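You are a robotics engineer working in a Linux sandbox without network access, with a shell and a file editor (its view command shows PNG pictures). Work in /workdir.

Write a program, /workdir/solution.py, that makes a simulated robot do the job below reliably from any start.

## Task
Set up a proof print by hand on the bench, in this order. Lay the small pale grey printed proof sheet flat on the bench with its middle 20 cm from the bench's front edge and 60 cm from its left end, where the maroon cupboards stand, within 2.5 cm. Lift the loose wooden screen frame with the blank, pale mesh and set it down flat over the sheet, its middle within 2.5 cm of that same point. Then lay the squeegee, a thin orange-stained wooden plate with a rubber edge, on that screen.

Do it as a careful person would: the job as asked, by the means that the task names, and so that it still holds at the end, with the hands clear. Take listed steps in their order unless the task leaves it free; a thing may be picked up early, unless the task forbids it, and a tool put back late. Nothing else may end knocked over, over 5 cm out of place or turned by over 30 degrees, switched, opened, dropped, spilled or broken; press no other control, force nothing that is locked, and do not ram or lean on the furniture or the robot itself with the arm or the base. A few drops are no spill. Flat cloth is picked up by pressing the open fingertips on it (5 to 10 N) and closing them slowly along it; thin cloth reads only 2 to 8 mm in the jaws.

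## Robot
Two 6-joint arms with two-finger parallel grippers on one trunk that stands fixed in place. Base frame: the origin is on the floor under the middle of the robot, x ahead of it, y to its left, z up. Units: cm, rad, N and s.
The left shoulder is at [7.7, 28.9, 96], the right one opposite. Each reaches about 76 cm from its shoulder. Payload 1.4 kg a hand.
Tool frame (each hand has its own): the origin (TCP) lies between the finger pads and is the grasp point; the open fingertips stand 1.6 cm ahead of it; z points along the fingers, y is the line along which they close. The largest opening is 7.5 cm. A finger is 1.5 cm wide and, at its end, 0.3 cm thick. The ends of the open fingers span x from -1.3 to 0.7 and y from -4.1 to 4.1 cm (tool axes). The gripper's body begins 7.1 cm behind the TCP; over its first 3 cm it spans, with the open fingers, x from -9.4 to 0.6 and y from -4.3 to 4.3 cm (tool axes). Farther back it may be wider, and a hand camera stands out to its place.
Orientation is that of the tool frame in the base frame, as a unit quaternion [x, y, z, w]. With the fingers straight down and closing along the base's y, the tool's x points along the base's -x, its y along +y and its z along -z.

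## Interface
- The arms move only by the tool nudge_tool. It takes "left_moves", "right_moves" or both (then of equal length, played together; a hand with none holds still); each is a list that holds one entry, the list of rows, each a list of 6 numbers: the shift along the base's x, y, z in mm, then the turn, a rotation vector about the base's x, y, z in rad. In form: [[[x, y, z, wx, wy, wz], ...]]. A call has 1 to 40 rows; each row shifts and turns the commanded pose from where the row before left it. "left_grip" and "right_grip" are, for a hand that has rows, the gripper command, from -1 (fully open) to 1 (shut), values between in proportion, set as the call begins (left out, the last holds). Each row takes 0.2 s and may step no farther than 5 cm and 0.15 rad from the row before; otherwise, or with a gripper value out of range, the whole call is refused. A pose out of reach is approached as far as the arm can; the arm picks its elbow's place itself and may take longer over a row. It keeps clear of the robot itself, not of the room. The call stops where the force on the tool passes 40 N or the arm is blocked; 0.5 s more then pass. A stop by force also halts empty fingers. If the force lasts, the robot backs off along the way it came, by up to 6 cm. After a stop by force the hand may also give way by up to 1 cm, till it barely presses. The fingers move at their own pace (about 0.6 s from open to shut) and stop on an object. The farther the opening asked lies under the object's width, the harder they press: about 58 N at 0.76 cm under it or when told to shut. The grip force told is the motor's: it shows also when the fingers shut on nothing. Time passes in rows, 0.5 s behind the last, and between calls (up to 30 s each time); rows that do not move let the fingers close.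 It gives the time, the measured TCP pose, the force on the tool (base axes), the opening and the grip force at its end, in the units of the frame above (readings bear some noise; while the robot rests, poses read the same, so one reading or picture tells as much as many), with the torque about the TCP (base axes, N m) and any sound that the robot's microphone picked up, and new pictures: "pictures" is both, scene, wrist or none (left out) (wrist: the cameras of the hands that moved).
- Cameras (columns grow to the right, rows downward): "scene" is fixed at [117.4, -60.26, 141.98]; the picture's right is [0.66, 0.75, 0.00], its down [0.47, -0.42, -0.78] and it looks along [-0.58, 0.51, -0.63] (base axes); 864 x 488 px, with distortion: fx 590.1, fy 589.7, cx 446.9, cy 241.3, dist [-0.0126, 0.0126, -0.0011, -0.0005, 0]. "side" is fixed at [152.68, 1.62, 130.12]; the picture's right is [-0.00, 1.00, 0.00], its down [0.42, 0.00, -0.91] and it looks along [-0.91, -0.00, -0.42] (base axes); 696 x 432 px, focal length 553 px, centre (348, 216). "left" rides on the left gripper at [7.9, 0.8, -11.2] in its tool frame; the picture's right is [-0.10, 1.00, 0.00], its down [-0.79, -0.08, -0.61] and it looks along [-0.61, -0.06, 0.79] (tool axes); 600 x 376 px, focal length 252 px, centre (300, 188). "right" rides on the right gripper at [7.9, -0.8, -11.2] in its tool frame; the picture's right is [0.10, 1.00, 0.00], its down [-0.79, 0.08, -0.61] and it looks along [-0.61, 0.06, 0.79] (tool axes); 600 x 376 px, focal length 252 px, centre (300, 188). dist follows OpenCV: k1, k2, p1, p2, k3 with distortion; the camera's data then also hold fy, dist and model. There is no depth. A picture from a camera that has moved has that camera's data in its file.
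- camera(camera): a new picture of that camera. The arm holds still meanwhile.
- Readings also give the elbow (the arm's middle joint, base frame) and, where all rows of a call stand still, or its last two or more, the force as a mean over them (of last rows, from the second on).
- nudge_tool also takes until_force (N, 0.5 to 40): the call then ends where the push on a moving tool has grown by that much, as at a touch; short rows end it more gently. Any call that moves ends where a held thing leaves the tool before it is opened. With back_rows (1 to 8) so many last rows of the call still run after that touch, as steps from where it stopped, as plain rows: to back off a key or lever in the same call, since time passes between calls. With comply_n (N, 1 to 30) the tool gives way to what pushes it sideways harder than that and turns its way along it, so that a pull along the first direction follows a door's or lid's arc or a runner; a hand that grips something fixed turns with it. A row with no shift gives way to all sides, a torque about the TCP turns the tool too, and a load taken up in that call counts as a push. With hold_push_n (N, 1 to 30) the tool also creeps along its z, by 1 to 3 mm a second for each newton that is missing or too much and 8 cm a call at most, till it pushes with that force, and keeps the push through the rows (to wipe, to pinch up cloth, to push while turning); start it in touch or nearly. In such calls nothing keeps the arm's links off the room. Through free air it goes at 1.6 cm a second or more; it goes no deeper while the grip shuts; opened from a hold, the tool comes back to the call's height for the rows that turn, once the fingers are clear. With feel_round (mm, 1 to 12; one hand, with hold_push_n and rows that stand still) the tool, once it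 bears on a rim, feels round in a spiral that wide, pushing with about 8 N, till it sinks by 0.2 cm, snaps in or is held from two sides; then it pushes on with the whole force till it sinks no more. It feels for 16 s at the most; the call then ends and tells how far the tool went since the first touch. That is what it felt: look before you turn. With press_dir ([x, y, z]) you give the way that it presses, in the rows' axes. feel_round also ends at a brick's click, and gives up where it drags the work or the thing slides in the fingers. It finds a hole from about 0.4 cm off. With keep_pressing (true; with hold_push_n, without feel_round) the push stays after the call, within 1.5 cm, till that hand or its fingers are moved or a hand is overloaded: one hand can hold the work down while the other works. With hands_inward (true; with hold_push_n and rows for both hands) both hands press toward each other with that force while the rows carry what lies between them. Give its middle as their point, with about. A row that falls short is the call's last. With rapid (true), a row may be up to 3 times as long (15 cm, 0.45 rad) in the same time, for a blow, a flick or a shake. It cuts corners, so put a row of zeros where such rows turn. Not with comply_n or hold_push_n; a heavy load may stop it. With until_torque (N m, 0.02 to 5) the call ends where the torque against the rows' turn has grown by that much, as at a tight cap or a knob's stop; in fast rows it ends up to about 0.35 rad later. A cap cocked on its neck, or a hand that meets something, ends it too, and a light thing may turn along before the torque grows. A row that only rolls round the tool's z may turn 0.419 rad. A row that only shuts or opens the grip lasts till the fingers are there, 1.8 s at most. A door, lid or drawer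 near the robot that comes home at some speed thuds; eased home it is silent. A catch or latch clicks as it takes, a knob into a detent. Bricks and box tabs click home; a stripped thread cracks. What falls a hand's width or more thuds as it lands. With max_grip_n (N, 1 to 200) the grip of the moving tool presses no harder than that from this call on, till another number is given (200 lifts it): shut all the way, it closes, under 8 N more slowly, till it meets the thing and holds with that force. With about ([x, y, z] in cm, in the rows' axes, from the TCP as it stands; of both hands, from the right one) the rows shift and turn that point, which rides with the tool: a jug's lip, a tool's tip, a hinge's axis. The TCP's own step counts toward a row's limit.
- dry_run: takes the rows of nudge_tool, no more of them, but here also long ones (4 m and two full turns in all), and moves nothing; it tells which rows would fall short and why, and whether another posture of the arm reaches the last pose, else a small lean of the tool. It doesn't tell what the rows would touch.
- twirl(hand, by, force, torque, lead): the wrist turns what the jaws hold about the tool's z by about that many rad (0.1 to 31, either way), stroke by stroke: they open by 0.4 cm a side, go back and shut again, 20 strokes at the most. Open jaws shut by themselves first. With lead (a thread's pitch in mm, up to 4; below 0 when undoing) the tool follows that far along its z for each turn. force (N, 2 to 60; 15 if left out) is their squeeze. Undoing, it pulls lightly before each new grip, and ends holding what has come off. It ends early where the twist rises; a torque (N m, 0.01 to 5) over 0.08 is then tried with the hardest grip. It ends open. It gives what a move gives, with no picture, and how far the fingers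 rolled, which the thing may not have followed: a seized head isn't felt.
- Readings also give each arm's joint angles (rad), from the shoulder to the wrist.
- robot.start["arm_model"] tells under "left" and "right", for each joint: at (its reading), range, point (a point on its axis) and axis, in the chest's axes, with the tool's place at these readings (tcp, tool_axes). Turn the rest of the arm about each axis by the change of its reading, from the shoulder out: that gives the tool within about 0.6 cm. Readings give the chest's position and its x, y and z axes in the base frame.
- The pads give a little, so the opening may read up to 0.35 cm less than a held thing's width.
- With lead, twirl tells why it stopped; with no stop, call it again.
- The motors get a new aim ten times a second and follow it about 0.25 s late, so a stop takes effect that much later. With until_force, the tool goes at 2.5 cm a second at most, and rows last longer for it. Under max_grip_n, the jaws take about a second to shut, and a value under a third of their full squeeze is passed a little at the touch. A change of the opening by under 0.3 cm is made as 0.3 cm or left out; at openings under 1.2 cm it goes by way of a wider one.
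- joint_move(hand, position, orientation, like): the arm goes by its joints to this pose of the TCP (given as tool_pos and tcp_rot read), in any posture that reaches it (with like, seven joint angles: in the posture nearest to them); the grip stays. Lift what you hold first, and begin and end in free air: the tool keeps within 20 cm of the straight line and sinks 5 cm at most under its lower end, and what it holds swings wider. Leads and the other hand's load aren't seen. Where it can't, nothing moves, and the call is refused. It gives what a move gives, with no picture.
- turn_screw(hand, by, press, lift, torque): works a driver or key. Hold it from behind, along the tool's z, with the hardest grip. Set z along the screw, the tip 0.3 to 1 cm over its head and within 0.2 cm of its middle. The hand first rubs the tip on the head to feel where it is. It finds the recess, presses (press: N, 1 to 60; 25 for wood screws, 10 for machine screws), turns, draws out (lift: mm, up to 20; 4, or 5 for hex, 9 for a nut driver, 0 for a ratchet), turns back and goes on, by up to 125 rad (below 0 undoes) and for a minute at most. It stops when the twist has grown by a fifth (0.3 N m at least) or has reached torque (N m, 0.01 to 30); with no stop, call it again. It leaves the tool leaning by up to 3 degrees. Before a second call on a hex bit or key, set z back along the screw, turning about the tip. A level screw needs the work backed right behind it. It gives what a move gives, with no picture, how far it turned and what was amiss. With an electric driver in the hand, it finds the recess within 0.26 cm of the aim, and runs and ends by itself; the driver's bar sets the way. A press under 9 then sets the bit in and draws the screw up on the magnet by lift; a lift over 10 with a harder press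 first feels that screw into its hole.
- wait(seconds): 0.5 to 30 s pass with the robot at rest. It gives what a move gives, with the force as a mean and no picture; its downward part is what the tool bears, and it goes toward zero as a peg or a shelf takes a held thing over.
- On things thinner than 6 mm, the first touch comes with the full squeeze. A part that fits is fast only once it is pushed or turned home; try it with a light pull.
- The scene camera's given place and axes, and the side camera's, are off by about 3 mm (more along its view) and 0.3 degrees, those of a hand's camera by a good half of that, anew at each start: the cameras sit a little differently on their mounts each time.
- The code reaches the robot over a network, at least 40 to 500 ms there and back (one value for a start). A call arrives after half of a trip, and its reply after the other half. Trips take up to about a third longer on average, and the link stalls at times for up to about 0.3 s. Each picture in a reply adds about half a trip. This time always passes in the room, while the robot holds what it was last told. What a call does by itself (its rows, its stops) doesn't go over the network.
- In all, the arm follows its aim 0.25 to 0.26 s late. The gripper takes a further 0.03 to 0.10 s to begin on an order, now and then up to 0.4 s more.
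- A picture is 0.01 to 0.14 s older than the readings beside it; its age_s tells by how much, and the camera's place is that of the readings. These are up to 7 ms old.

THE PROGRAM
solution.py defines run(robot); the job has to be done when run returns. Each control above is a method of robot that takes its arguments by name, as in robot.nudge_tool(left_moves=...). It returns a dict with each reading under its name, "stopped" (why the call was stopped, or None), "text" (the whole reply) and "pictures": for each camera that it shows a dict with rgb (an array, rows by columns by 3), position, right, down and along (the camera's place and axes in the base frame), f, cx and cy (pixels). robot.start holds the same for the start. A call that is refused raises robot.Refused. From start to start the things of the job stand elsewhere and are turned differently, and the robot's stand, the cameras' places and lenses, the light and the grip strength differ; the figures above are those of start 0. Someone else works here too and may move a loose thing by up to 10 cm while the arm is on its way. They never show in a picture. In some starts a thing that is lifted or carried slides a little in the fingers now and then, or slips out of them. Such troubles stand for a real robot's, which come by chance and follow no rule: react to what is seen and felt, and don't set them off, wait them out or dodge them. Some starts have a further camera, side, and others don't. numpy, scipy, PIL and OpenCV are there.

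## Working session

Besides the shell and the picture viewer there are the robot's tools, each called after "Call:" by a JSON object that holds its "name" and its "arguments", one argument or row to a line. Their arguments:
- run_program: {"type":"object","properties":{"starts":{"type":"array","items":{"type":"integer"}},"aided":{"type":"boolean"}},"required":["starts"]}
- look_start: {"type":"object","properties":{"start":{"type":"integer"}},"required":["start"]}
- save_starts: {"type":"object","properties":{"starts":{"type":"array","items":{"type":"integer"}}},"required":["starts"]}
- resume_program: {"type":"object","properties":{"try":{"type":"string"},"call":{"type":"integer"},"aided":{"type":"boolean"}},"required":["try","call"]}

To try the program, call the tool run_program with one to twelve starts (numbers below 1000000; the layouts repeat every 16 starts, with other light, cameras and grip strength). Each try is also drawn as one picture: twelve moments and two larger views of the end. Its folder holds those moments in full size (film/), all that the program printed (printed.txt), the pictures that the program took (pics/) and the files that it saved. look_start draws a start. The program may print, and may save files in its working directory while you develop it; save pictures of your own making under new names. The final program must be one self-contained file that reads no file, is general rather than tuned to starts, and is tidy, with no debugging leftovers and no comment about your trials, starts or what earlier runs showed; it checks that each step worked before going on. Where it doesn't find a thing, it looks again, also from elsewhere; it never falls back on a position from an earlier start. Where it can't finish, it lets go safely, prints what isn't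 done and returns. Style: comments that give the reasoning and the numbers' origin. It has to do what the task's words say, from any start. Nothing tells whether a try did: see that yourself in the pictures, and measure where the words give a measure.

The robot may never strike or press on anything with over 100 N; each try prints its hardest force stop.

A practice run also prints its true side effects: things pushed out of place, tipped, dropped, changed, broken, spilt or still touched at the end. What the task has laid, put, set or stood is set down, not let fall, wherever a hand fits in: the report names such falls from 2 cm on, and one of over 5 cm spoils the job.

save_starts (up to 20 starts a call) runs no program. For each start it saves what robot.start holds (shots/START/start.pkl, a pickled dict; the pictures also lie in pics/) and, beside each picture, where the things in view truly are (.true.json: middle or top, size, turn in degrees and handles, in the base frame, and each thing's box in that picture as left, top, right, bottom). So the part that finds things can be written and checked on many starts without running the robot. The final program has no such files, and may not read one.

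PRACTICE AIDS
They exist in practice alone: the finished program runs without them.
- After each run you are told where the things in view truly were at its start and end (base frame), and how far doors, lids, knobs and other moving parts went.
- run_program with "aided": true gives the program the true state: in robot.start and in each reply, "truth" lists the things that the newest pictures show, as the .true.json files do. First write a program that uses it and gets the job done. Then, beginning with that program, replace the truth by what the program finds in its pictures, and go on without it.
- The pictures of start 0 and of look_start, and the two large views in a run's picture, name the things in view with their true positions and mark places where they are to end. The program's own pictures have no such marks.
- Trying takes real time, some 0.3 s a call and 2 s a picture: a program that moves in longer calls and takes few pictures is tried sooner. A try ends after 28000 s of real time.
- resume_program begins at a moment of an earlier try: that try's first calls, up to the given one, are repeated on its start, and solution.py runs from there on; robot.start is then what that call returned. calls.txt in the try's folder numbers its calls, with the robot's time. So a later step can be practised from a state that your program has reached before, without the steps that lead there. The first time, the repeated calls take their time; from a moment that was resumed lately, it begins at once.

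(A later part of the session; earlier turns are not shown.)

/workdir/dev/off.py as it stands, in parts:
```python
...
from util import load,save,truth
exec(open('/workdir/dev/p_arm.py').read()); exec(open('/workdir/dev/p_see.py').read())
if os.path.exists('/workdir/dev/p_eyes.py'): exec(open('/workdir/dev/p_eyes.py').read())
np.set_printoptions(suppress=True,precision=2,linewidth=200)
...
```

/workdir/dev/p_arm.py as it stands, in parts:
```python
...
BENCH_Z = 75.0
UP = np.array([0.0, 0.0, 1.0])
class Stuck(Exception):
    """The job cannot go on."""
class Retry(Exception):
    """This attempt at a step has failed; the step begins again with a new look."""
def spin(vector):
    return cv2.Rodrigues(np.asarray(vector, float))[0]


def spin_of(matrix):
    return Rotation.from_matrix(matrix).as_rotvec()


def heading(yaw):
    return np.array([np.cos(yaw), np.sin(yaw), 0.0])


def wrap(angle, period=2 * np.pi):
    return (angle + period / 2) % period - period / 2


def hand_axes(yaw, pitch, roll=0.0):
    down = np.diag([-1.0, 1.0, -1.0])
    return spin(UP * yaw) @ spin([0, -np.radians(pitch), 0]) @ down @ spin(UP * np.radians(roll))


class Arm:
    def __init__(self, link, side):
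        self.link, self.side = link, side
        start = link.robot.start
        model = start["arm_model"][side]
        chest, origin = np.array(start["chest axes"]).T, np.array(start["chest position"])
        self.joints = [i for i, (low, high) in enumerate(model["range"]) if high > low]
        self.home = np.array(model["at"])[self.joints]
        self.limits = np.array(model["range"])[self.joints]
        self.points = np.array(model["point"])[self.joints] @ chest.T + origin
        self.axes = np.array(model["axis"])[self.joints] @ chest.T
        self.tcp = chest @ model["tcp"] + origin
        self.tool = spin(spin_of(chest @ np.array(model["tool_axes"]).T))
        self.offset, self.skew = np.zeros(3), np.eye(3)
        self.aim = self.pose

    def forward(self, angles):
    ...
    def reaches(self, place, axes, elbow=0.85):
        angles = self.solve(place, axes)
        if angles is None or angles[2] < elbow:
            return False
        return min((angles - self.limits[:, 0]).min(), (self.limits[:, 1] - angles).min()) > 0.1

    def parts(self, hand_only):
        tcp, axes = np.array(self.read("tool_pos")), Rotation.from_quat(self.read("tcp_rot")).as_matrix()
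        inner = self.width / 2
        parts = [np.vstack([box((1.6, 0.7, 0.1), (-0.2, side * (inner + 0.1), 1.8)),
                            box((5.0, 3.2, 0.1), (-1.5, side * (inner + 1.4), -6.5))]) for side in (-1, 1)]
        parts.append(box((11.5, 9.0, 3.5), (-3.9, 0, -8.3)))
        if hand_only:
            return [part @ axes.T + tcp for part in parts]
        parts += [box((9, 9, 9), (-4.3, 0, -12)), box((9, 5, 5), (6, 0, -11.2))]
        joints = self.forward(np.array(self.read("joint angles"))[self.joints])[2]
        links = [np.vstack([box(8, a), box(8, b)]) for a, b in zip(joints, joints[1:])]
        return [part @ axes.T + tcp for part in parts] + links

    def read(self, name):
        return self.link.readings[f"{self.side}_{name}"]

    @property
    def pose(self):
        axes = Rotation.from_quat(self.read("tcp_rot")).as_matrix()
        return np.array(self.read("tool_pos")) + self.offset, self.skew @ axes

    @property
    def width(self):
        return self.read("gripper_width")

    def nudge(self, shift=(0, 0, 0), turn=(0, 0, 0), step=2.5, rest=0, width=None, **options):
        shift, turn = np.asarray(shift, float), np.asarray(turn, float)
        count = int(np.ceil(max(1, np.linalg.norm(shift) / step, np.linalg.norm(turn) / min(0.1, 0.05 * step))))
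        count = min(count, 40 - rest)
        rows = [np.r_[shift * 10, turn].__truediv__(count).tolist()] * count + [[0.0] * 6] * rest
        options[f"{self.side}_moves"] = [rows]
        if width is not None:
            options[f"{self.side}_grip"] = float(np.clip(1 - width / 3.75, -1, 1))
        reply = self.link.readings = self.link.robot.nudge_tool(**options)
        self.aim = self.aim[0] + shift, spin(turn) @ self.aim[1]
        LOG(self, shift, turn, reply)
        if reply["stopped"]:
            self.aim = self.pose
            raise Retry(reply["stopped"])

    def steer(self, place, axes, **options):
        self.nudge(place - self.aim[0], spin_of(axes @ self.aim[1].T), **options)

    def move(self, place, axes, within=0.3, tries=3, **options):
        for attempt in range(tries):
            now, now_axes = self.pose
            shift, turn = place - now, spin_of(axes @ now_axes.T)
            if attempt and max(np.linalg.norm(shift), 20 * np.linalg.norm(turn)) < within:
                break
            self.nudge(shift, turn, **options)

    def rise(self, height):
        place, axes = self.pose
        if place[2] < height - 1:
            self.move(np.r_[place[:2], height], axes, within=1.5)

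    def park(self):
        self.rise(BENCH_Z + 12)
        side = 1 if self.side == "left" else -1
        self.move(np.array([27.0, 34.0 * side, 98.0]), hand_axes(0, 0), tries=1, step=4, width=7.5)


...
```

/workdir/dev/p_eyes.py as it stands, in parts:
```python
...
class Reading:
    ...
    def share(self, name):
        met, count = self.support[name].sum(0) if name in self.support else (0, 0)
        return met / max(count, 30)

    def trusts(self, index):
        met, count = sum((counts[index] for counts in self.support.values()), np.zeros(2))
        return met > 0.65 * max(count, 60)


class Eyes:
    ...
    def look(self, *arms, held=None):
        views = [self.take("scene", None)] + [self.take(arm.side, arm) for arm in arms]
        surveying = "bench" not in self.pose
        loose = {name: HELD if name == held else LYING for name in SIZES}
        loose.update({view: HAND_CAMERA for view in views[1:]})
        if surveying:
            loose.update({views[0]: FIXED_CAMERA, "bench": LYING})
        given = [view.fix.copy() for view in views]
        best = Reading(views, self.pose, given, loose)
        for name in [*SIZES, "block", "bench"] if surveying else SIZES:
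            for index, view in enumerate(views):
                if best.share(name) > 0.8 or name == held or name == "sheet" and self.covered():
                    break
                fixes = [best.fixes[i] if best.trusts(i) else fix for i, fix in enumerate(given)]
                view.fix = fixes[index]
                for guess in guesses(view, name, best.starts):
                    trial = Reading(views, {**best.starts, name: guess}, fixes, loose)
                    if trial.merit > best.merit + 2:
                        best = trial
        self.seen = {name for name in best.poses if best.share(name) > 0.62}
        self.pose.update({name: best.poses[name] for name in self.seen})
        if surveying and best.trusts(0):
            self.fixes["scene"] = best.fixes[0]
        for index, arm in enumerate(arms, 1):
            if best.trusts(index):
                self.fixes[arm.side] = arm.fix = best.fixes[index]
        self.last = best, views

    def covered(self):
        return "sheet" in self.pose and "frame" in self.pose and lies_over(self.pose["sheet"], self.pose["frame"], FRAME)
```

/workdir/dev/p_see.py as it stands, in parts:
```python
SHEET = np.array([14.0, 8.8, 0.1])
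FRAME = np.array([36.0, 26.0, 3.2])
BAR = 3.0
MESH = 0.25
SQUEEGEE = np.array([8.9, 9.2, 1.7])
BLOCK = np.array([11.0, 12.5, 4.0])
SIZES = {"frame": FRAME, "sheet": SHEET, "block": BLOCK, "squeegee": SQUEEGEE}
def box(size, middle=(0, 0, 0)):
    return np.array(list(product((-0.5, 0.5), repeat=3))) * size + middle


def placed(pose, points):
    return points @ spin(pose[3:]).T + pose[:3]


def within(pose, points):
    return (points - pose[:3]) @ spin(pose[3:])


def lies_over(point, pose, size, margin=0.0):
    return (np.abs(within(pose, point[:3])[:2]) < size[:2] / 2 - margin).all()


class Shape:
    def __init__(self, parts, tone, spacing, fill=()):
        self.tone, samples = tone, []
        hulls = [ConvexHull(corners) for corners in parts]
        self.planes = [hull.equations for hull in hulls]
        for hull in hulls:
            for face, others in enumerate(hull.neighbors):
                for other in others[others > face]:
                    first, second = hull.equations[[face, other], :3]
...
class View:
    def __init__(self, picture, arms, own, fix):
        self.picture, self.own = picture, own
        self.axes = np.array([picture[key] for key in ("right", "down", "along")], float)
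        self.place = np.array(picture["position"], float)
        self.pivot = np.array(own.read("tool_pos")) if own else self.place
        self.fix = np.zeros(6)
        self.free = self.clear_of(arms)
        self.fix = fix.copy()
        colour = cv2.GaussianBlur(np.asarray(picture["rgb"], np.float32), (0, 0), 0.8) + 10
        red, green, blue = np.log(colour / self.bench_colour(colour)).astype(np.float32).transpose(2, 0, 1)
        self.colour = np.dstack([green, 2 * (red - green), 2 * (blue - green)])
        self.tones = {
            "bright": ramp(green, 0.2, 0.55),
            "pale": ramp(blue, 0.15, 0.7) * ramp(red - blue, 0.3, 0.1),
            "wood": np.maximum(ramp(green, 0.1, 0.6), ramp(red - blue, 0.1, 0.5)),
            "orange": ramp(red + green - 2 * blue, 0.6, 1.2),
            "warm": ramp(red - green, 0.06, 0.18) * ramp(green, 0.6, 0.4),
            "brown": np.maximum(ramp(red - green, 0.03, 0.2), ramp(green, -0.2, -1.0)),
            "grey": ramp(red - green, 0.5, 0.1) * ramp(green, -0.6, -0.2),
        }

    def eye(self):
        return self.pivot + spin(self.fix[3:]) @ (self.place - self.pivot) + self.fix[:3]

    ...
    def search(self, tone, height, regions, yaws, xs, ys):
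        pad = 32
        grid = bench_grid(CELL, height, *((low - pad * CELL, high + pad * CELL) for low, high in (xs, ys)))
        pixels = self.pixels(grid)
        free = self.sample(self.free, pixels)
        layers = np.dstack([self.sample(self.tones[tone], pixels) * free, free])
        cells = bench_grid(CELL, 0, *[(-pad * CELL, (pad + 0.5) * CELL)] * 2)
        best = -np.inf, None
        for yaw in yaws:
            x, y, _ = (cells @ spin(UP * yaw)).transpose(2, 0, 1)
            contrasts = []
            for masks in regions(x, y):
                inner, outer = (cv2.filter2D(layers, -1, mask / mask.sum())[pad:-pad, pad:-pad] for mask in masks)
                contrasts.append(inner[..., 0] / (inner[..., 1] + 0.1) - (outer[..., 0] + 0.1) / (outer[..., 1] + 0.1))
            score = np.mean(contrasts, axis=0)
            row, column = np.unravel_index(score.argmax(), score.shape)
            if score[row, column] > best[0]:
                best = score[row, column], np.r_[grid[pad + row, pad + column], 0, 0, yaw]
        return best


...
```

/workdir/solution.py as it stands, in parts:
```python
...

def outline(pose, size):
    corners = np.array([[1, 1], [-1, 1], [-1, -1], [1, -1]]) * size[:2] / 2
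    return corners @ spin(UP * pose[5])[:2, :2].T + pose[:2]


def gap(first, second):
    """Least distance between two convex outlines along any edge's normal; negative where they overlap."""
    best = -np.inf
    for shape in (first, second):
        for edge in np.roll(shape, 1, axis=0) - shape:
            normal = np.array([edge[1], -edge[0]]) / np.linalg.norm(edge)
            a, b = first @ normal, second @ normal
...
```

```bash
cd /workdir/dev; python3 - <<'E'
s=open('p_arm.py').read()
s=s.replace("""        self.offset, self.skew = np.zeros(3), np.eye(3)
        self.aim = self.pose
""","""        self.fix = np.zeros(6)
        self.mark()
""")
s=s.replace("""        tcp, axes = np.array(self.read("tool_pos")), Rotation.from_quat(self.read("tcp_rot")).as_matrix()
        inner""","""        tcp, axes = self.read_pose
        inner""")
a=s.index("    @property\n    def pose")
s=s[:a]+'''    @property
    def read_pose(self):
        return np.array(self.read("tool_pos")), Rotation.from_quat(self.read("tcp_rot")).as_matrix()

    @property
    def pose(self):
        place, axes = self.read_pose
        return place + self.fix[:3], spin(self.fix[3:]) @ axes

    @property
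    def width(self):
        return self.read("gripper_width")

    def nudge(self, shift=(0, 0, 0), turn=(0, 0, 0), step=2.5, rest=0, width=None, **options):
        shift, turn = np.asarray(shift, float), np.asarray(turn, float)
        count = max(1, np.linalg.norm(shift) / step, np.linalg.norm(turn) / min(0.1, 0.05 * step))
        count = min(int(np.ceil(count)), 40 - rest)
        options[f"{self.side}_moves"] = [[(np.r_[10 * shift, turn] / count).tolist()] * count + [[0.0] * 6] * rest]
        if width is not None:
            options[f"{self.side}_grip"] = float(np.clip(1 - width / 3.75, -1, 1))
        reply = self.link.readings = self.link.robot.nudge_tool(**options)
        self.aim = self.aim[0] + shift, spin(turn) @ self.aim[1]
        if reply["stopped"]:
            self.mark()
            raise Retry(f"the {self.side} arm was stopped: {reply['stopped']}")

    def move(self, place, axes, within=0.3, tries=3, **options):
        for attempt in range(tries):
            now, now_axes = self.pose
            shift, turn = place - now, spin_of(axes @ now_axes.T)
            if attempt and max(np.linalg.norm(shift), 20 * np.linalg.norm(turn)) < within:
                break
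            self.nudge(shift, turn, **options)
        return place - self.pose[0]

    def mark(self):
        self.aim = self.read_pose

    def relax(self, further=(0, 0, 0), **options):
        place, axes = self.read_pose
        self.nudge(place - self.aim[0] + further, spin_of(axes @ self.aim[1].T), **options)

    def touch_down(self, force):
        self.nudge(rest=6, hold_push_n=force, press_dir=[0, 0, -1])

    def rise(self, height):
        place, axes = self.pose
        if place[2] < height - 1:
            self.move(np.r_[place[:2], height], axes, within=1.5)

    def stand(self, place, pitch):
        self.rise(BENCH_Z + 12)
        place, axes = np.array(place, float), hand_axes(0, pitch)
        now, now_axes = self.pose
        if max(np.linalg.norm(place - now), 20 * np.linalg.norm(spin_of(axes @ now_axes.T))) > 3:
            self.move(place, axes, within=3, tries=2, step=4, width=7.5)

    def park(self):
        self.stand((27, 40 if self.side == "left" else -36, 100), 8)


class Link:
    def __init__(self, robot):
        self.robot, self.readings = robot, robot.start
'''
open('p_arm.py','w').write(s)
s=open('p_eyes.py').read()
s=s.replace('''surveying = "bench" not in self.pose''','''surveying = "bench" not in self.pose''')
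s=s.replace("        self.last = best, views\n","        return best\n")
s=s.replace('''        return "sheet" in self.pose and "frame" in self.pose and lies_over(self.pose["sheet"], self.pose["frame"], FRAME)''',
'''        return {"sheet", "frame"} <= set(self.pose) and gap(self.outline("sheet"), self.outline("frame")) < 0

    def outline(self, name):
        return outline(self.pose[name], SIZES[name])''')
open('p_eyes.py','w').write('\n\n'+s)
s=open('p_see.py').read()
s=s.replace('''class Shape:''','''def outline(pose, size):
    return placed(pose, box(size))[:, :2]


def gap(first, second):
    normals = np.vstack([ConvexHull(points).equations[:, :2] for points in (first, second)])
    a, b = first @ normals.T, second @ normals.T
    return np.maximum(a.min(0) - b.max(0), b.min(0) - a.max(0)).max()


class Shape:''',1)
open('p_see.py','w').write(s)
E
cat > p_job.py <<'E'


VIEWPOINTS = [
    (((29, 44, 105), 14), ((30, -18, 103), 12)),
    (((28, 53, 101), 6), ((30, -32, 103), 22)),
    (((33, 28, 103), 26), ((30, -8, 103), 4)),
    (((27, 18, 101), 8), ((33, -22, 100), 30)),
]
TIP = np.array([0.7, 0.0, 1.6])
WORDS = {"sheet": "the proof sheet", "frame": "the screen frame", "squeegee": "the squeegee",
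         "block": "the offcut", "bench": "the bench's front left corner"}


def distance(first, second):
    return np.linalg.norm(first[:2] - second[:2])


class Job:
    def __init__(self, robot):
        self.link = Link(robot)
        self.left, self.right = self.arms = Arm(self.link, "left"), Arm(self.link, "right")
        self.eyes = Eyes(self.link, self.arms)
        self.pose = self.eyes.pose
        self.attempts = {"sheet": 0, "frame": 0, "squeegee": 0}
        self.busy = self.left
        self.holding = False

    def on_bench(self, from_front, from_left, size):
        bench = self.pose["bench"]
        return np.r_[placed(bench, np.array([from_front, -from_left, size[2] / 2])), bench[3:]]

    def goal(self, name):
        return self.on_bench(20, 60, SIZES[name])

    def locate(self, *names):
        for viewpoints in VIEWPOINTS:
            if self.eyes.seen.issuperset(names):
                return
            for arm, (place, pitch) in zip(self.arms, viewpoints):
                arm.stand(place, pitch)
            self.eyes.look(*self.arms)
        if not self.eyes.seen.issuperset(names):
            raise Stuck("I can't find " + " or ".join(WORDS[name] for name in names if name not in self.eyes.seen))

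    def use(self, arm):
        self.busy = arm
        (self.right if arm is self.left else self.left).park()
        arm.rise(BENCH_Z + 11)

    def confirm(self, arm, name):
        before = self.pose[name]
        self.eyes.look(arm)
        if name not in self.eyes.seen or distance(before, self.pose[name]) > 2.5:
            raise Retry(f"{WORDS[name]} is not where it was")
        return self.pose[name]

    def least_pitch(self, arm, tips, yaw):
        for pitch in range(10, 41, 5):
            axes = hand_axes(yaw, pitch)
            if all(arm.reaches(tip - axes @ TIP, axes) for tip in tips):
                return axes
        return None

    def slide_sheet(self):
        goal = self.goal("sheet")

        def tips(pose):
            tip = np.r_[pose[:2], BENCH_Z] - 3 * heading(wrap(pose[5], np.pi))
            return tip, tip + np.r_[goal[:2] - pose[:2], 0]

        for arm in self.arms:
            axes = self.least_pitch(arm, tips(self.pose["sheet"]), 0)
            if axes is not None:
                break
        else:
            raise Stuck("the proof sheet is out of reach")
        self.use(arm)
        arm.move(tips(self.pose["sheet"])[0] - axes @ TIP + 9 * UP, axes, within=0.8, width=3.0)
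        start, end = tips(self.confirm(arm, "sheet"))
        self.attempts["sheet"] += 1
        arm.move(start - axes @ TIP + 1.0 * UP, axes)
        arm.touch_down(4)
        end = arm.pose[0] + end - start
        self.pose["sheet"] = np.r_[goal[:3], self.pose["sheet"][3:]]
        for _ in range(3):
            way = (end - arm.pose[0]) * (1, 1, 0)
            if np.linalg.norm(way) > 0.3:
                arm.nudge(way, step=0.6, hold_push_n=4, press_dir=[0, 0, -1])
        arm.nudge(5 * UP, step=1)
        arm.move(end + 11 * UP - 4 * heading(0), axes, tries=1)

    @staticmethod
    def hand_on_frame(pose, grip):
        back, side, pitch = grip
        yaw = wrap(pose[5], np.pi)
        place = np.r_[pose[:2], BENCH_Z + 2.6] + spin(UP * yaw) @ [-back, side * (FRAME[1] - BAR) / 2, 0]
        return place, hand_axes(yaw, pitch)

    def find_grip(self, source, target):
        for backs in ((0, 2, 4), (6, 8)):
            for arm, side in ((self.left, 1), (self.right, -1), (self.left, -1), (self.right, 1)):
                for back, pitch in product(backs, (10, 20, 30, 35)):
                    hands = [self.hand_on_frame(pose, (back, side, pitch)) for pose in (source, target)]
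                    if all(arm.reaches(place + rise * UP, axes, 0.9) for place, axes in hands for rise in (0, 6)):
                        return arm, (back, side, pitch)
        return None

    def sheet_path(self):
        sheet = self.pose["sheet"]
        return np.vstack([outline(sheet, SHEET), outline(np.r_[self.goal("sheet")[:3], sheet[3:]], SHEET)])

    def stage_frame(self):
        rests = [self.on_bench(from_front, 60 + aside, FRAME) for aside in (22, 27, 32) for from_front in (20, 16, 12)]
        for rest in rests:
            if gap(outline(rest, FRAME), self.sheet_path()) > 2.5 and distance(rest, self.pose["frame"]) > 2:
                plan = self.find_grip(self.pose["frame"], rest)
                if plan:
                    return self.carry_frame(*plan, rest)
        raise Stuck("the screen frame is out of reach")

    def set_frame(self):
        goal = self.goal("frame")
        plan = self.find_grip(self.pose["frame"], goal)
        if plan is None or plan[1][0] > 4 and distance(self.pose["frame"], goal) > 25:
            return self.stage_frame()
        self.carry_frame(*plan, goal)
        self.attempts["frame"] += 1

    def carry_frame(self, arm, grip, target):
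        self.use(arm)
        place, axes = self.hand_on_frame(self.pose["frame"], grip)
        arm.move(place + 9 * UP - 3 * heading(0), axes, within=0.8, width=7.5)
        source = self.confirm(arm, "frame")
        place, axes = self.hand_on_frame(source, grip)
        arm.move(place + 3.5 * UP, axes, within=0.6)
        if np.linalg.norm(arm.move(place, axes, step=1, tries=2)) > 1.2:
            raise Retry("the fingers met something beside the frame's bar")
        arm.mark()
        self.grip(arm, BAR, max_grip_n=200)
        target = np.r_[target[:5], source[5] + wrap(target[5] - source[5], np.pi)]
        load = Load(self.eyes, arm, "frame")
        load.bring(source, 4.0, step=1)
        load.steady(source, 2.5, within=(3.0, 1.0))
        load.bring(target, 2.5, step=1.5)
        load.steady(target, 1.2, within=(0.4, 0.7))
        arm.move(*load.hand_for(target, 0.0), step=0.5, tries=1)
        arm.relax(-0.7 * UP, step=0.6, rest=2)
        load.watch()
        if placed(self.pose["frame"], box(FRAME))[:, 2].max() > BENCH_Z + FRAME[2] + 1.2:
            arm.touch_down(3)
        self.pose["frame"] = np.r_[self.pose["frame"][:2], target[2:5], self.pose["frame"][5]]
        self.release(arm, 7.0)
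        place, axes = arm.pose
        arm.move(place + 5 * UP, axes, within=1, step=1)
        arm.move(place + 11 * UP - 3 * heading(0), axes, tries=1)

    def grip(self, arm, thickness, **options):
        arm.nudge(rest=6, width=0, **options)
        self.holding = True
        if not thickness - 0.5 < arm.width < thickness + 0.6:
            raise Retry(f"the jaws closed to {arm.width} cm instead of {thickness} cm")

    def release(self, arm, width):
        arm.nudge(rest=3, width=width)
        self.holding = False

    def support(self):
        if self.pose["squeegee"][2] > BENCH_Z + BLOCK[2]:
            block = self.pose["block"]
            return np.r_[placed(block, BLOCK * (-0.5, 0, 0.5)), block[3:]]
        return self.pose["bench"]

    def back_edge(self):
        pose = self.pose["squeegee"]
        return pose[:3] - heading(wrap(pose[5], np.pi / 2)) * SQUEEGEE[0] / 2

    def overhang(self):
        return -within(self.support(), self.back_edge())[0]

    def draw_squeegee_out(self):
        arm = self.left

        def tips():
            support, pose = self.support(), self.pose["squeegee"]
            far = within(support, placed(pose, box(SQUEEGEE)))[:, 0].max()
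            across = within(support, pose[:3])[1]
            return placed(support, np.array([[far + 1.8, across, 0.45], [SQUEEGEE[0] - 2.5 + 0.3, across, 0.45]]))

        yaw = self.support()[5]
        ahead, axes = heading(yaw), self.least_pitch(arm, tips(), yaw)
        if axes is None:
            raise Stuck("the squeegee is out of reach")
        self.use(arm)
        arm.move(tips()[0] - axes @ TIP + 9 * UP - 12 * ahead, axes, within=1, width=4.0)
        self.confirm(arm, "squeegee")
        arm.move(tips()[0] - axes @ TIP + 3 * UP, axes, within=0.5)
        self.confirm(arm, "squeegee")
        start, end = tips() - axes @ TIP
        arm.mark()
        if np.linalg.norm(arm.move(start, axes, step=0.7)) > 0.5:
            arm.relax()
            raise Retry("the fingertips did not get down behind the squeegee")
        arm.move(end, axes, step=0.3 + distance(start, end) / 30)
        self.pose["squeegee"] = self.pose["squeegee"] + np.r_[end - start + 1.5 * ahead, 0, 0, 0]
        arm.relax(0.7 * ahead + 0.5 * UP, step=0.5)
        arm.nudge(4 * UP, step=1)
        arm.move(end + 10 * UP - 10 * ahead * (end[0] > 45), axes, tries=1)

    def carry_squeegee(self):
        arm = self.left
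        square = wrap(self.pose["squeegee"][5], np.pi / 2)

        def pinch():
            return self.back_edge() + 0.6 * heading(square)

        for pitch, swing in product(range(72, 55, -4), (0, -0.2, -0.4)):
            axes = hand_axes(square + swing, pitch, -90)
            if all(arm.reaches(pinch() - back * axes[:, 2], axes) for back in (0, 4)):
                break
        else:
            raise Stuck("the squeegee's edge is out of reach")
        self.use(arm)
        arm.move(pinch() - 4.5 * axes[:, 2] + 7 * UP, hand_axes(square + swing, pitch - 15, -60), tries=1, width=4.5)
        arm.move(pinch() - 4.5 * axes[:, 2], axes, within=0.6)
        self.confirm(arm, "squeegee")
        arm.move(pinch() - 3 * axes[:, 2], axes, within=0.4, step=1)
        place = pinch()
        if np.linalg.norm(arm.move(place, axes, step=0.5, tries=2)) > 1:
            raise Retry("the fingers met something before the squeegee's edge")
        self.grip(arm, SQUEEGEE[2], max_grip_n=10)
        reach = ((placed(self.pose["squeegee"], box(SQUEEGEE)) - place) @ heading(square + swing)).max()
        arm.nudge(4 * UP, step=0.3)
        self.grip(arm, SQUEEGEE[2], max_grip_n=200)
        height = BENCH_Z + 5.5 + reach * np.cos(np.radians(pitch))
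        arm.move(np.r_[place[:2], height], axes, tries=2, step=1)
        frame = self.pose["frame"]
        yaw = wrap(frame[5], np.pi)
        ahead, axes = heading(yaw), hand_axes(yaw, 64, -90)
        place = np.r_[frame[:2], BENCH_Z + reach * np.cos(np.radians(64))]
        arm.move(np.r_[place[:2], height], axes, within=0.8, tries=2, step=1.5)
        self.pose["squeegee"] = np.r_[frame[:2] + 3 * ahead[:2], BENCH_Z + MESH + SQUEEGEE[2] / 2, 0, 0, yaw]
        arm.move(place + 2 * UP, axes, step=1)
        arm.move(place, axes, step=0.4, tries=2)
        self.release(arm, 2.8)
        self.release(arm, 4.2)
        arm.move(place - 3.2 * ahead, axes, step=0.3, tries=2)
        arm.move(place - 4.2 * ahead + 3 * UP, axes, step=1, tries=1)
        arm.move(place - 8 * ahead + 12 * UP, hand_axes(yaw, 30, -30), tries=1)

    def at_goal(self, name, settled):
        limit = 2.0 if settled else min(0.8 + 0.25 * self.attempts[name], 2.0)
        return distance(self.pose[name], self.goal(name)) < limit

    def squeegee_laid(self):
        return lies_over(self.pose["squeegee"], self.pose["frame"], FRAME, BAR + 3)

    def next_step(self):
        self.locate("frame")
        covered = self.eyes.covered()
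        if not covered:
            self.locate("frame", "sheet")
        if not self.at_goal("sheet", settled=covered or self.attempts["frame"]):
            return self.stage_frame if gap(self.sheet_path(), self.eyes.outline("frame")) < 1.5 else self.slide_sheet
        if not self.at_goal("frame", settled=self.attempts["squeegee"]):
            return self.set_frame
        self.locate("frame", "squeegee")
        if self.squeegee_laid():
            return None
        self.attempts["squeegee"] += 1
        return self.draw_squeegee_out if self.overhang() < 1.9 else self.carry_squeegee

    def let_go(self):
        arm = self.busy
        if self.holding and arm.width > 0.8:
            arm.touch_down(3)
            self.release(arm, arm.width + 2.5)
        self.holding = False
        place, axes = arm.pose
        if place[2] < BENCH_Z + 10:
            arm.move(place - 3.5 * axes[:, 2], axes, tries=1, step=0.7)
        arm.rise(BENCH_Z + 12)

    def work(self):
        self.locate("bench", *SIZES)
        for _ in range(24):
            step = self.next_step()
            if step is None:
                return
            try:
                step()
            except Retry as trouble:
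                print(f"Trying again, because {trouble}.")
                self.let_go()
            self.eyes.look(self.busy)
        raise Stuck("too many attempts have failed")


class Load:
    def __init__(self, eyes, arm, name):
        self.eyes, self.arm, self.name = eyes, arm, name
        self.note()

    def note(self):
        pose, (place, axes) = self.eyes.pose[self.name], self.arm.pose
        self.offset, self.turn = axes.T @ (pose[:3] - place), axes.T @ spin(pose[3:])

    def follow(self):
        place, axes = self.arm.pose
        self.eyes.pose[self.name] = np.r_[place + axes @ self.offset, spin_of(axes @ self.turn)]

    def watch(self):
        self.follow()
        if self.arm.width < BAR - 0.6:
            raise Retry("the screen frame slipped out of the fingers")
        self.eyes.look(self.arm, held=self.name)
        if self.name in self.eyes.seen:
            self.note()

    def hand_for(self, pose, clearance):
        axes = spin(pose[3:]) @ self.turn.T
        return pose[:3] + clearance * UP - axes @ self.offset, axes

    def bring(self, pose, clearance, step, within=0.8):
        try:
            self.arm.move(*self.hand_for(pose, clearance), within=within, step=step)
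        finally:
            self.follow()

    def steady(self, pose, clearance, within):
        for _ in range(3):
            self.watch()
            now = self.eyes.pose[self.name]
            heights = placed(now, box(FRAME * (1, 1, 0)))[:, 2] - pose[2]
            if distance(now, pose) < within[0] and np.abs(heights - clearance).max() < within[1]:
                return
            self.bring(pose, clearance, step=1, within=0.3)


def run(robot):
    job = Job(robot)
    try:
        job.work()
        job.left.park()
    except (Stuck, Retry) as trouble:
        print("FAILED", trouble)
E
cat > p_debug.py <<'E'


import pickle, time
np.set_printoptions(suppress=True, precision=2, linewidth=220)
_log = open('log.txt', 'w')
_NAMES = {'proof sheet': 'sheet', 'blank spare screen': 'frame', 'stained squeegee': 'squeegee', 'wooden offcut': 'block'}
_state = dict(n=0, truth={})
def _say(*a): print(*a, file=_log, flush=True)
_nudge = Arm.nudge
def _logged(arm, shift=(0, 0, 0), turn=(0, 0, 0), **o):
    try: _nudge(arm, shift, turn, **o)
    finally:
        r = arm.link.readings; p, R = arm.pose
        _say(f"{r['t']:6.1f} {arm.side[0]} d={np.round(shift,1)} a={np.degrees(np.linalg.norm(turn)):.1f} -> p={p} z={R[:,2]} aim-p={(arm.aim[0]-arm.read_pose[0]).round(1)} F={arm.read('wrist_force')} w={arm.width} q3={arm.read('joint angles')[3]}{' push' if 'hold_push_n' in o else ''} {r['stopped'] or ''}")
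Arm.nudge = _logged
_look = Eyes.look
def _logged_look(eyes, *arms, **o):
    robot = eyes.link.robot; shots = []
    class Spy:
        def camera(s, camera):
            r = robot.camera(camera=camera); shots.append((camera, r)); return r
    before = pickle.dumps((eyes.pose, eyes.fixes))
    eyes.link.robot = Spy()
    try: best = _look(eyes, *arms, **o)
    finally: eyes.link.robot = robot
    _state['n'] += 1
    truth = {_NAMES[t['name']]: t for c, r in shots for t in r.get('truth', []) if t['name'] in _NAMES}
    pickle.dump(dict(before=before, pics={c: r['pictures'][c] for c, r in shots}, truth=truth, options=o, readings={k: v for k, v in eyes.link.readings.items() if k not in ('pictures', 'truth')}), open(f"see_{_state['n']:03d}.pkl", 'wb'))
    out = []
    for n, p in eyes.pose.items():
        e = ''
        if n in truth: e = f" e{(p[:3] - truth[n]['centre']).round(1)}" + (f"t{truth[n].get('tilt')}" if truth[n].get('tilt') else '')
        out.append(f"{n[:2]}{'+' if n in eyes.seen else '-'}{best.share(n):.2f} {p[:3].round(1)}{np.degrees(p[3:]).round() if abs(p[3:5]).max()>.004 else round(np.degrees(p[5]))}{e}")
    _say(f"  LOOK {_state['n']}", ' | '.join(out), [int(best.trusts(i)) for i in range(len(shots))], [np.r_[a.fix[:3], np.degrees(a.fix[3:])].round(1).tolist() for a in arms])
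    return best
Eyes.look = _logged_look
_next = Job.next_step
def _logged_next(job):
    step = _next(job)
    text = f"{getattr(step, '__name__', step)}"
    if 'squeegee' in text: text += f" {job.overhang():.1f}"
    _say('STEP', text); print(text, end='; ')
    return step
Job.next_step = _logged_next
E
cat > build.sh <<'E'
#!/bin/sh
cd /workdir/dev; cat p_arm.py p_see.py p_eyes.py p_job.py "$@" > ../solution.py; python3 -c "exec(open('/workdir/solution.py').read().replace('log.txt','/tmp/log.txt'))"
E
chmod +x build.sh; ./build.sh p_debug.py
```

```text
(no output)
```

Call:
{"name": "run_program", "arguments": {
  "starts": [21,22,12],
  "aided": true
}}

```text
start 21: the program ran to its end; ended at 146 s after 110 calls; force stops 0; side effects: none; picture: runs/010_start21/film.png
truly, at the start (base frame, cm): proof sheet middle [50.0, 21.0, 75.1], its own corners [[42.5, 24.5, 75.0], [43.6, 15.8, 75.0], [57.5, 17.5, 75.0], [56.4, 26.2, 75.0]], 100% lying open; front bench strip top [52.5, 7.0, 75.0], turned -90.0 degrees; blank spare screen middle [55.6, -26.2, 76.6], turned 0.0 degrees; stained squeegee middle [55.9, 35.0, 79.8], turned -90.0 degrees; wooden offcut middle [58.0, 36.0, 77.0], turned -90.0 degrees; left bench drawer middle [57.5, 18.5, 59.6], slid to 0.0 (shut 0.0, open 32.0)
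truly, at the end (base frame, cm): proof sheet middle [58.9, 11.5, 75.0], its own corners [[51.5, 15.2, 75.0], [52.3, 6.5, 75.0], [66.3, 7.8, 75.0], [65.5, 16.5, 75.0]], 100% lying open; front bench strip top [52.5, 7.0, 75.0], turned -90.0 degrees; blank spare screen middle [58.9, 12.2, 76.6], turned 0.0 degrees; stained squeegee middle [62.1, 13.7, 76.1], turned -81.0 degrees; wooden offcut middle [58.0, 36.0, 77.0], turned -90.0 degrees
truly, parts that move: left bench drawer slides from 0 (shut) to 320 (open) mm: 0 at the start, 0 to 0 on the way, 0 at the end
slide_sheet; slide_sheet; set_frame; draw_squeegee_out 1.0; carry_squeegee 2.5; None;

start 22: the program ran to its end; ended at 116 s after 101 calls; force stops 0; side effects: none; picture: runs/010_start22/film.png
truly, at the start (base frame, cm): proof sheet middle [45.0, 21.0, 75.1], its own corners [[37.5, 24.5, 75.0], [38.6, 15.8, 75.0], [52.5, 17.5, 75.0], [51.4, 26.2, 75.0]], 100% lying open; front bench strip top [47.5, 7.0, 75.0], turned -90.0 degrees; blank spare screen middle [58.4, -11.0, 76.6], turned 0.0 degrees; stained squeegee middle [50.9, 35.0, 79.8], turned -90.0 degrees; wooden offcut middle [53.0, 36.0, 77.0], turned -90.0 degrees; left bench drawer middle [52.5, 18.5, 59.6], slid to 0.0 (shut 0.0, open 32.0)
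truly, at the end (base frame, cm): proof sheet middle [55.0, 11.3, 75.0], its own corners [[47.6, 14.9, 75.0], [48.6, 6.1, 75.0], [62.5, 7.7, 75.0], [61.5, 16.5, 75.0]], 100% lying open; front bench strip top [47.5, 7.0, 75.0], turned -90.0 degrees; blank spare screen middle [55.1, 11.0, 76.6], turned 0.0 degrees; stained squeegee middle [58.2, 12.6, 76.1], turned -77.0 degrees; wooden offcut middle [52.9, 36.0, 77.0], turned -90.0 degrees; rubber band middle [58.2, -52.5, 75.2]
truly, parts that move: left bench drawer slides from 0 (shut) to 320 (open) mm: 0 at the start, 0 to 0 on the way, 0 at the end
slide_sheet; set_frame; draw_squeegee_out 1.0; carry_squeegee 3.0; None;

start 12: the program ran to its end; ended at 134 s after 106 calls; force stops 0; side effects: none; picture: runs/010_start12/film.png
truly, at the start (base frame, cm): proof sheet middle [45.0, 31.0, 75.1], its own corners [[37.5, 34.5, 75.0], [38.6, 25.8, 75.0], [52.5, 27.5, 75.0], [51.4, 36.2, 75.0]], 100% lying open; front bench strip top [47.5, 17.0, 75.0], turned -90.0 degrees; blank spare screen middle [56.7, -15.9, 76.6], turned 0.0 degrees; stained squeegee middle [50.9, 45.0, 79.8], turned -90.0 degrees; wooden offcut middle [53.0, 46.0, 77.0], turned -90.0 degrees; left bench drawer middle [52.5, 28.5, 59.6], slid to 0.0 (shut 0.0, open 32.0); rubber band middle [58.2, -42.5, 75.2]
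truly, at the end (base frame, cm): proof sheet middle [55.1, 21.3, 75.0], its own corners [[47.6, 24.7, 75.0], [48.7, 16.0, 75.0], [62.6, 17.8, 75.0], [61.5, 26.5, 75.0]], 100% lying open; front bench strip top [47.5, 17.0, 75.0], turned -90.0 degrees; blank spare screen middle [54.7, 21.2, 76.6], turned 0.0 degrees; stained squeegee middle [57.4, 21.5, 76.1], turned -92.0 degrees; wooden offcut middle [53.0, 46.0, 77.0], turned -90.0 degrees; rubber band middle [58.2, -42.5, 75.2]; rubber band middle [59.9, -45.1, 75.1]; cardboard disc middle [53.8, -59.6, 75.1], turned -90.0 degrees; red jar lid middle [65.8, -50.2, 84.5], turned -90.0 degrees
truly, parts that move: left bench drawer slides from 0 (shut) to 320 (open) mm: 0 at the start, 0 to 0 on the way, 0 at the end
slide_sheet; set_frame; draw_squeegee_out 1.2; carry_squeegee 2.5; None;
```

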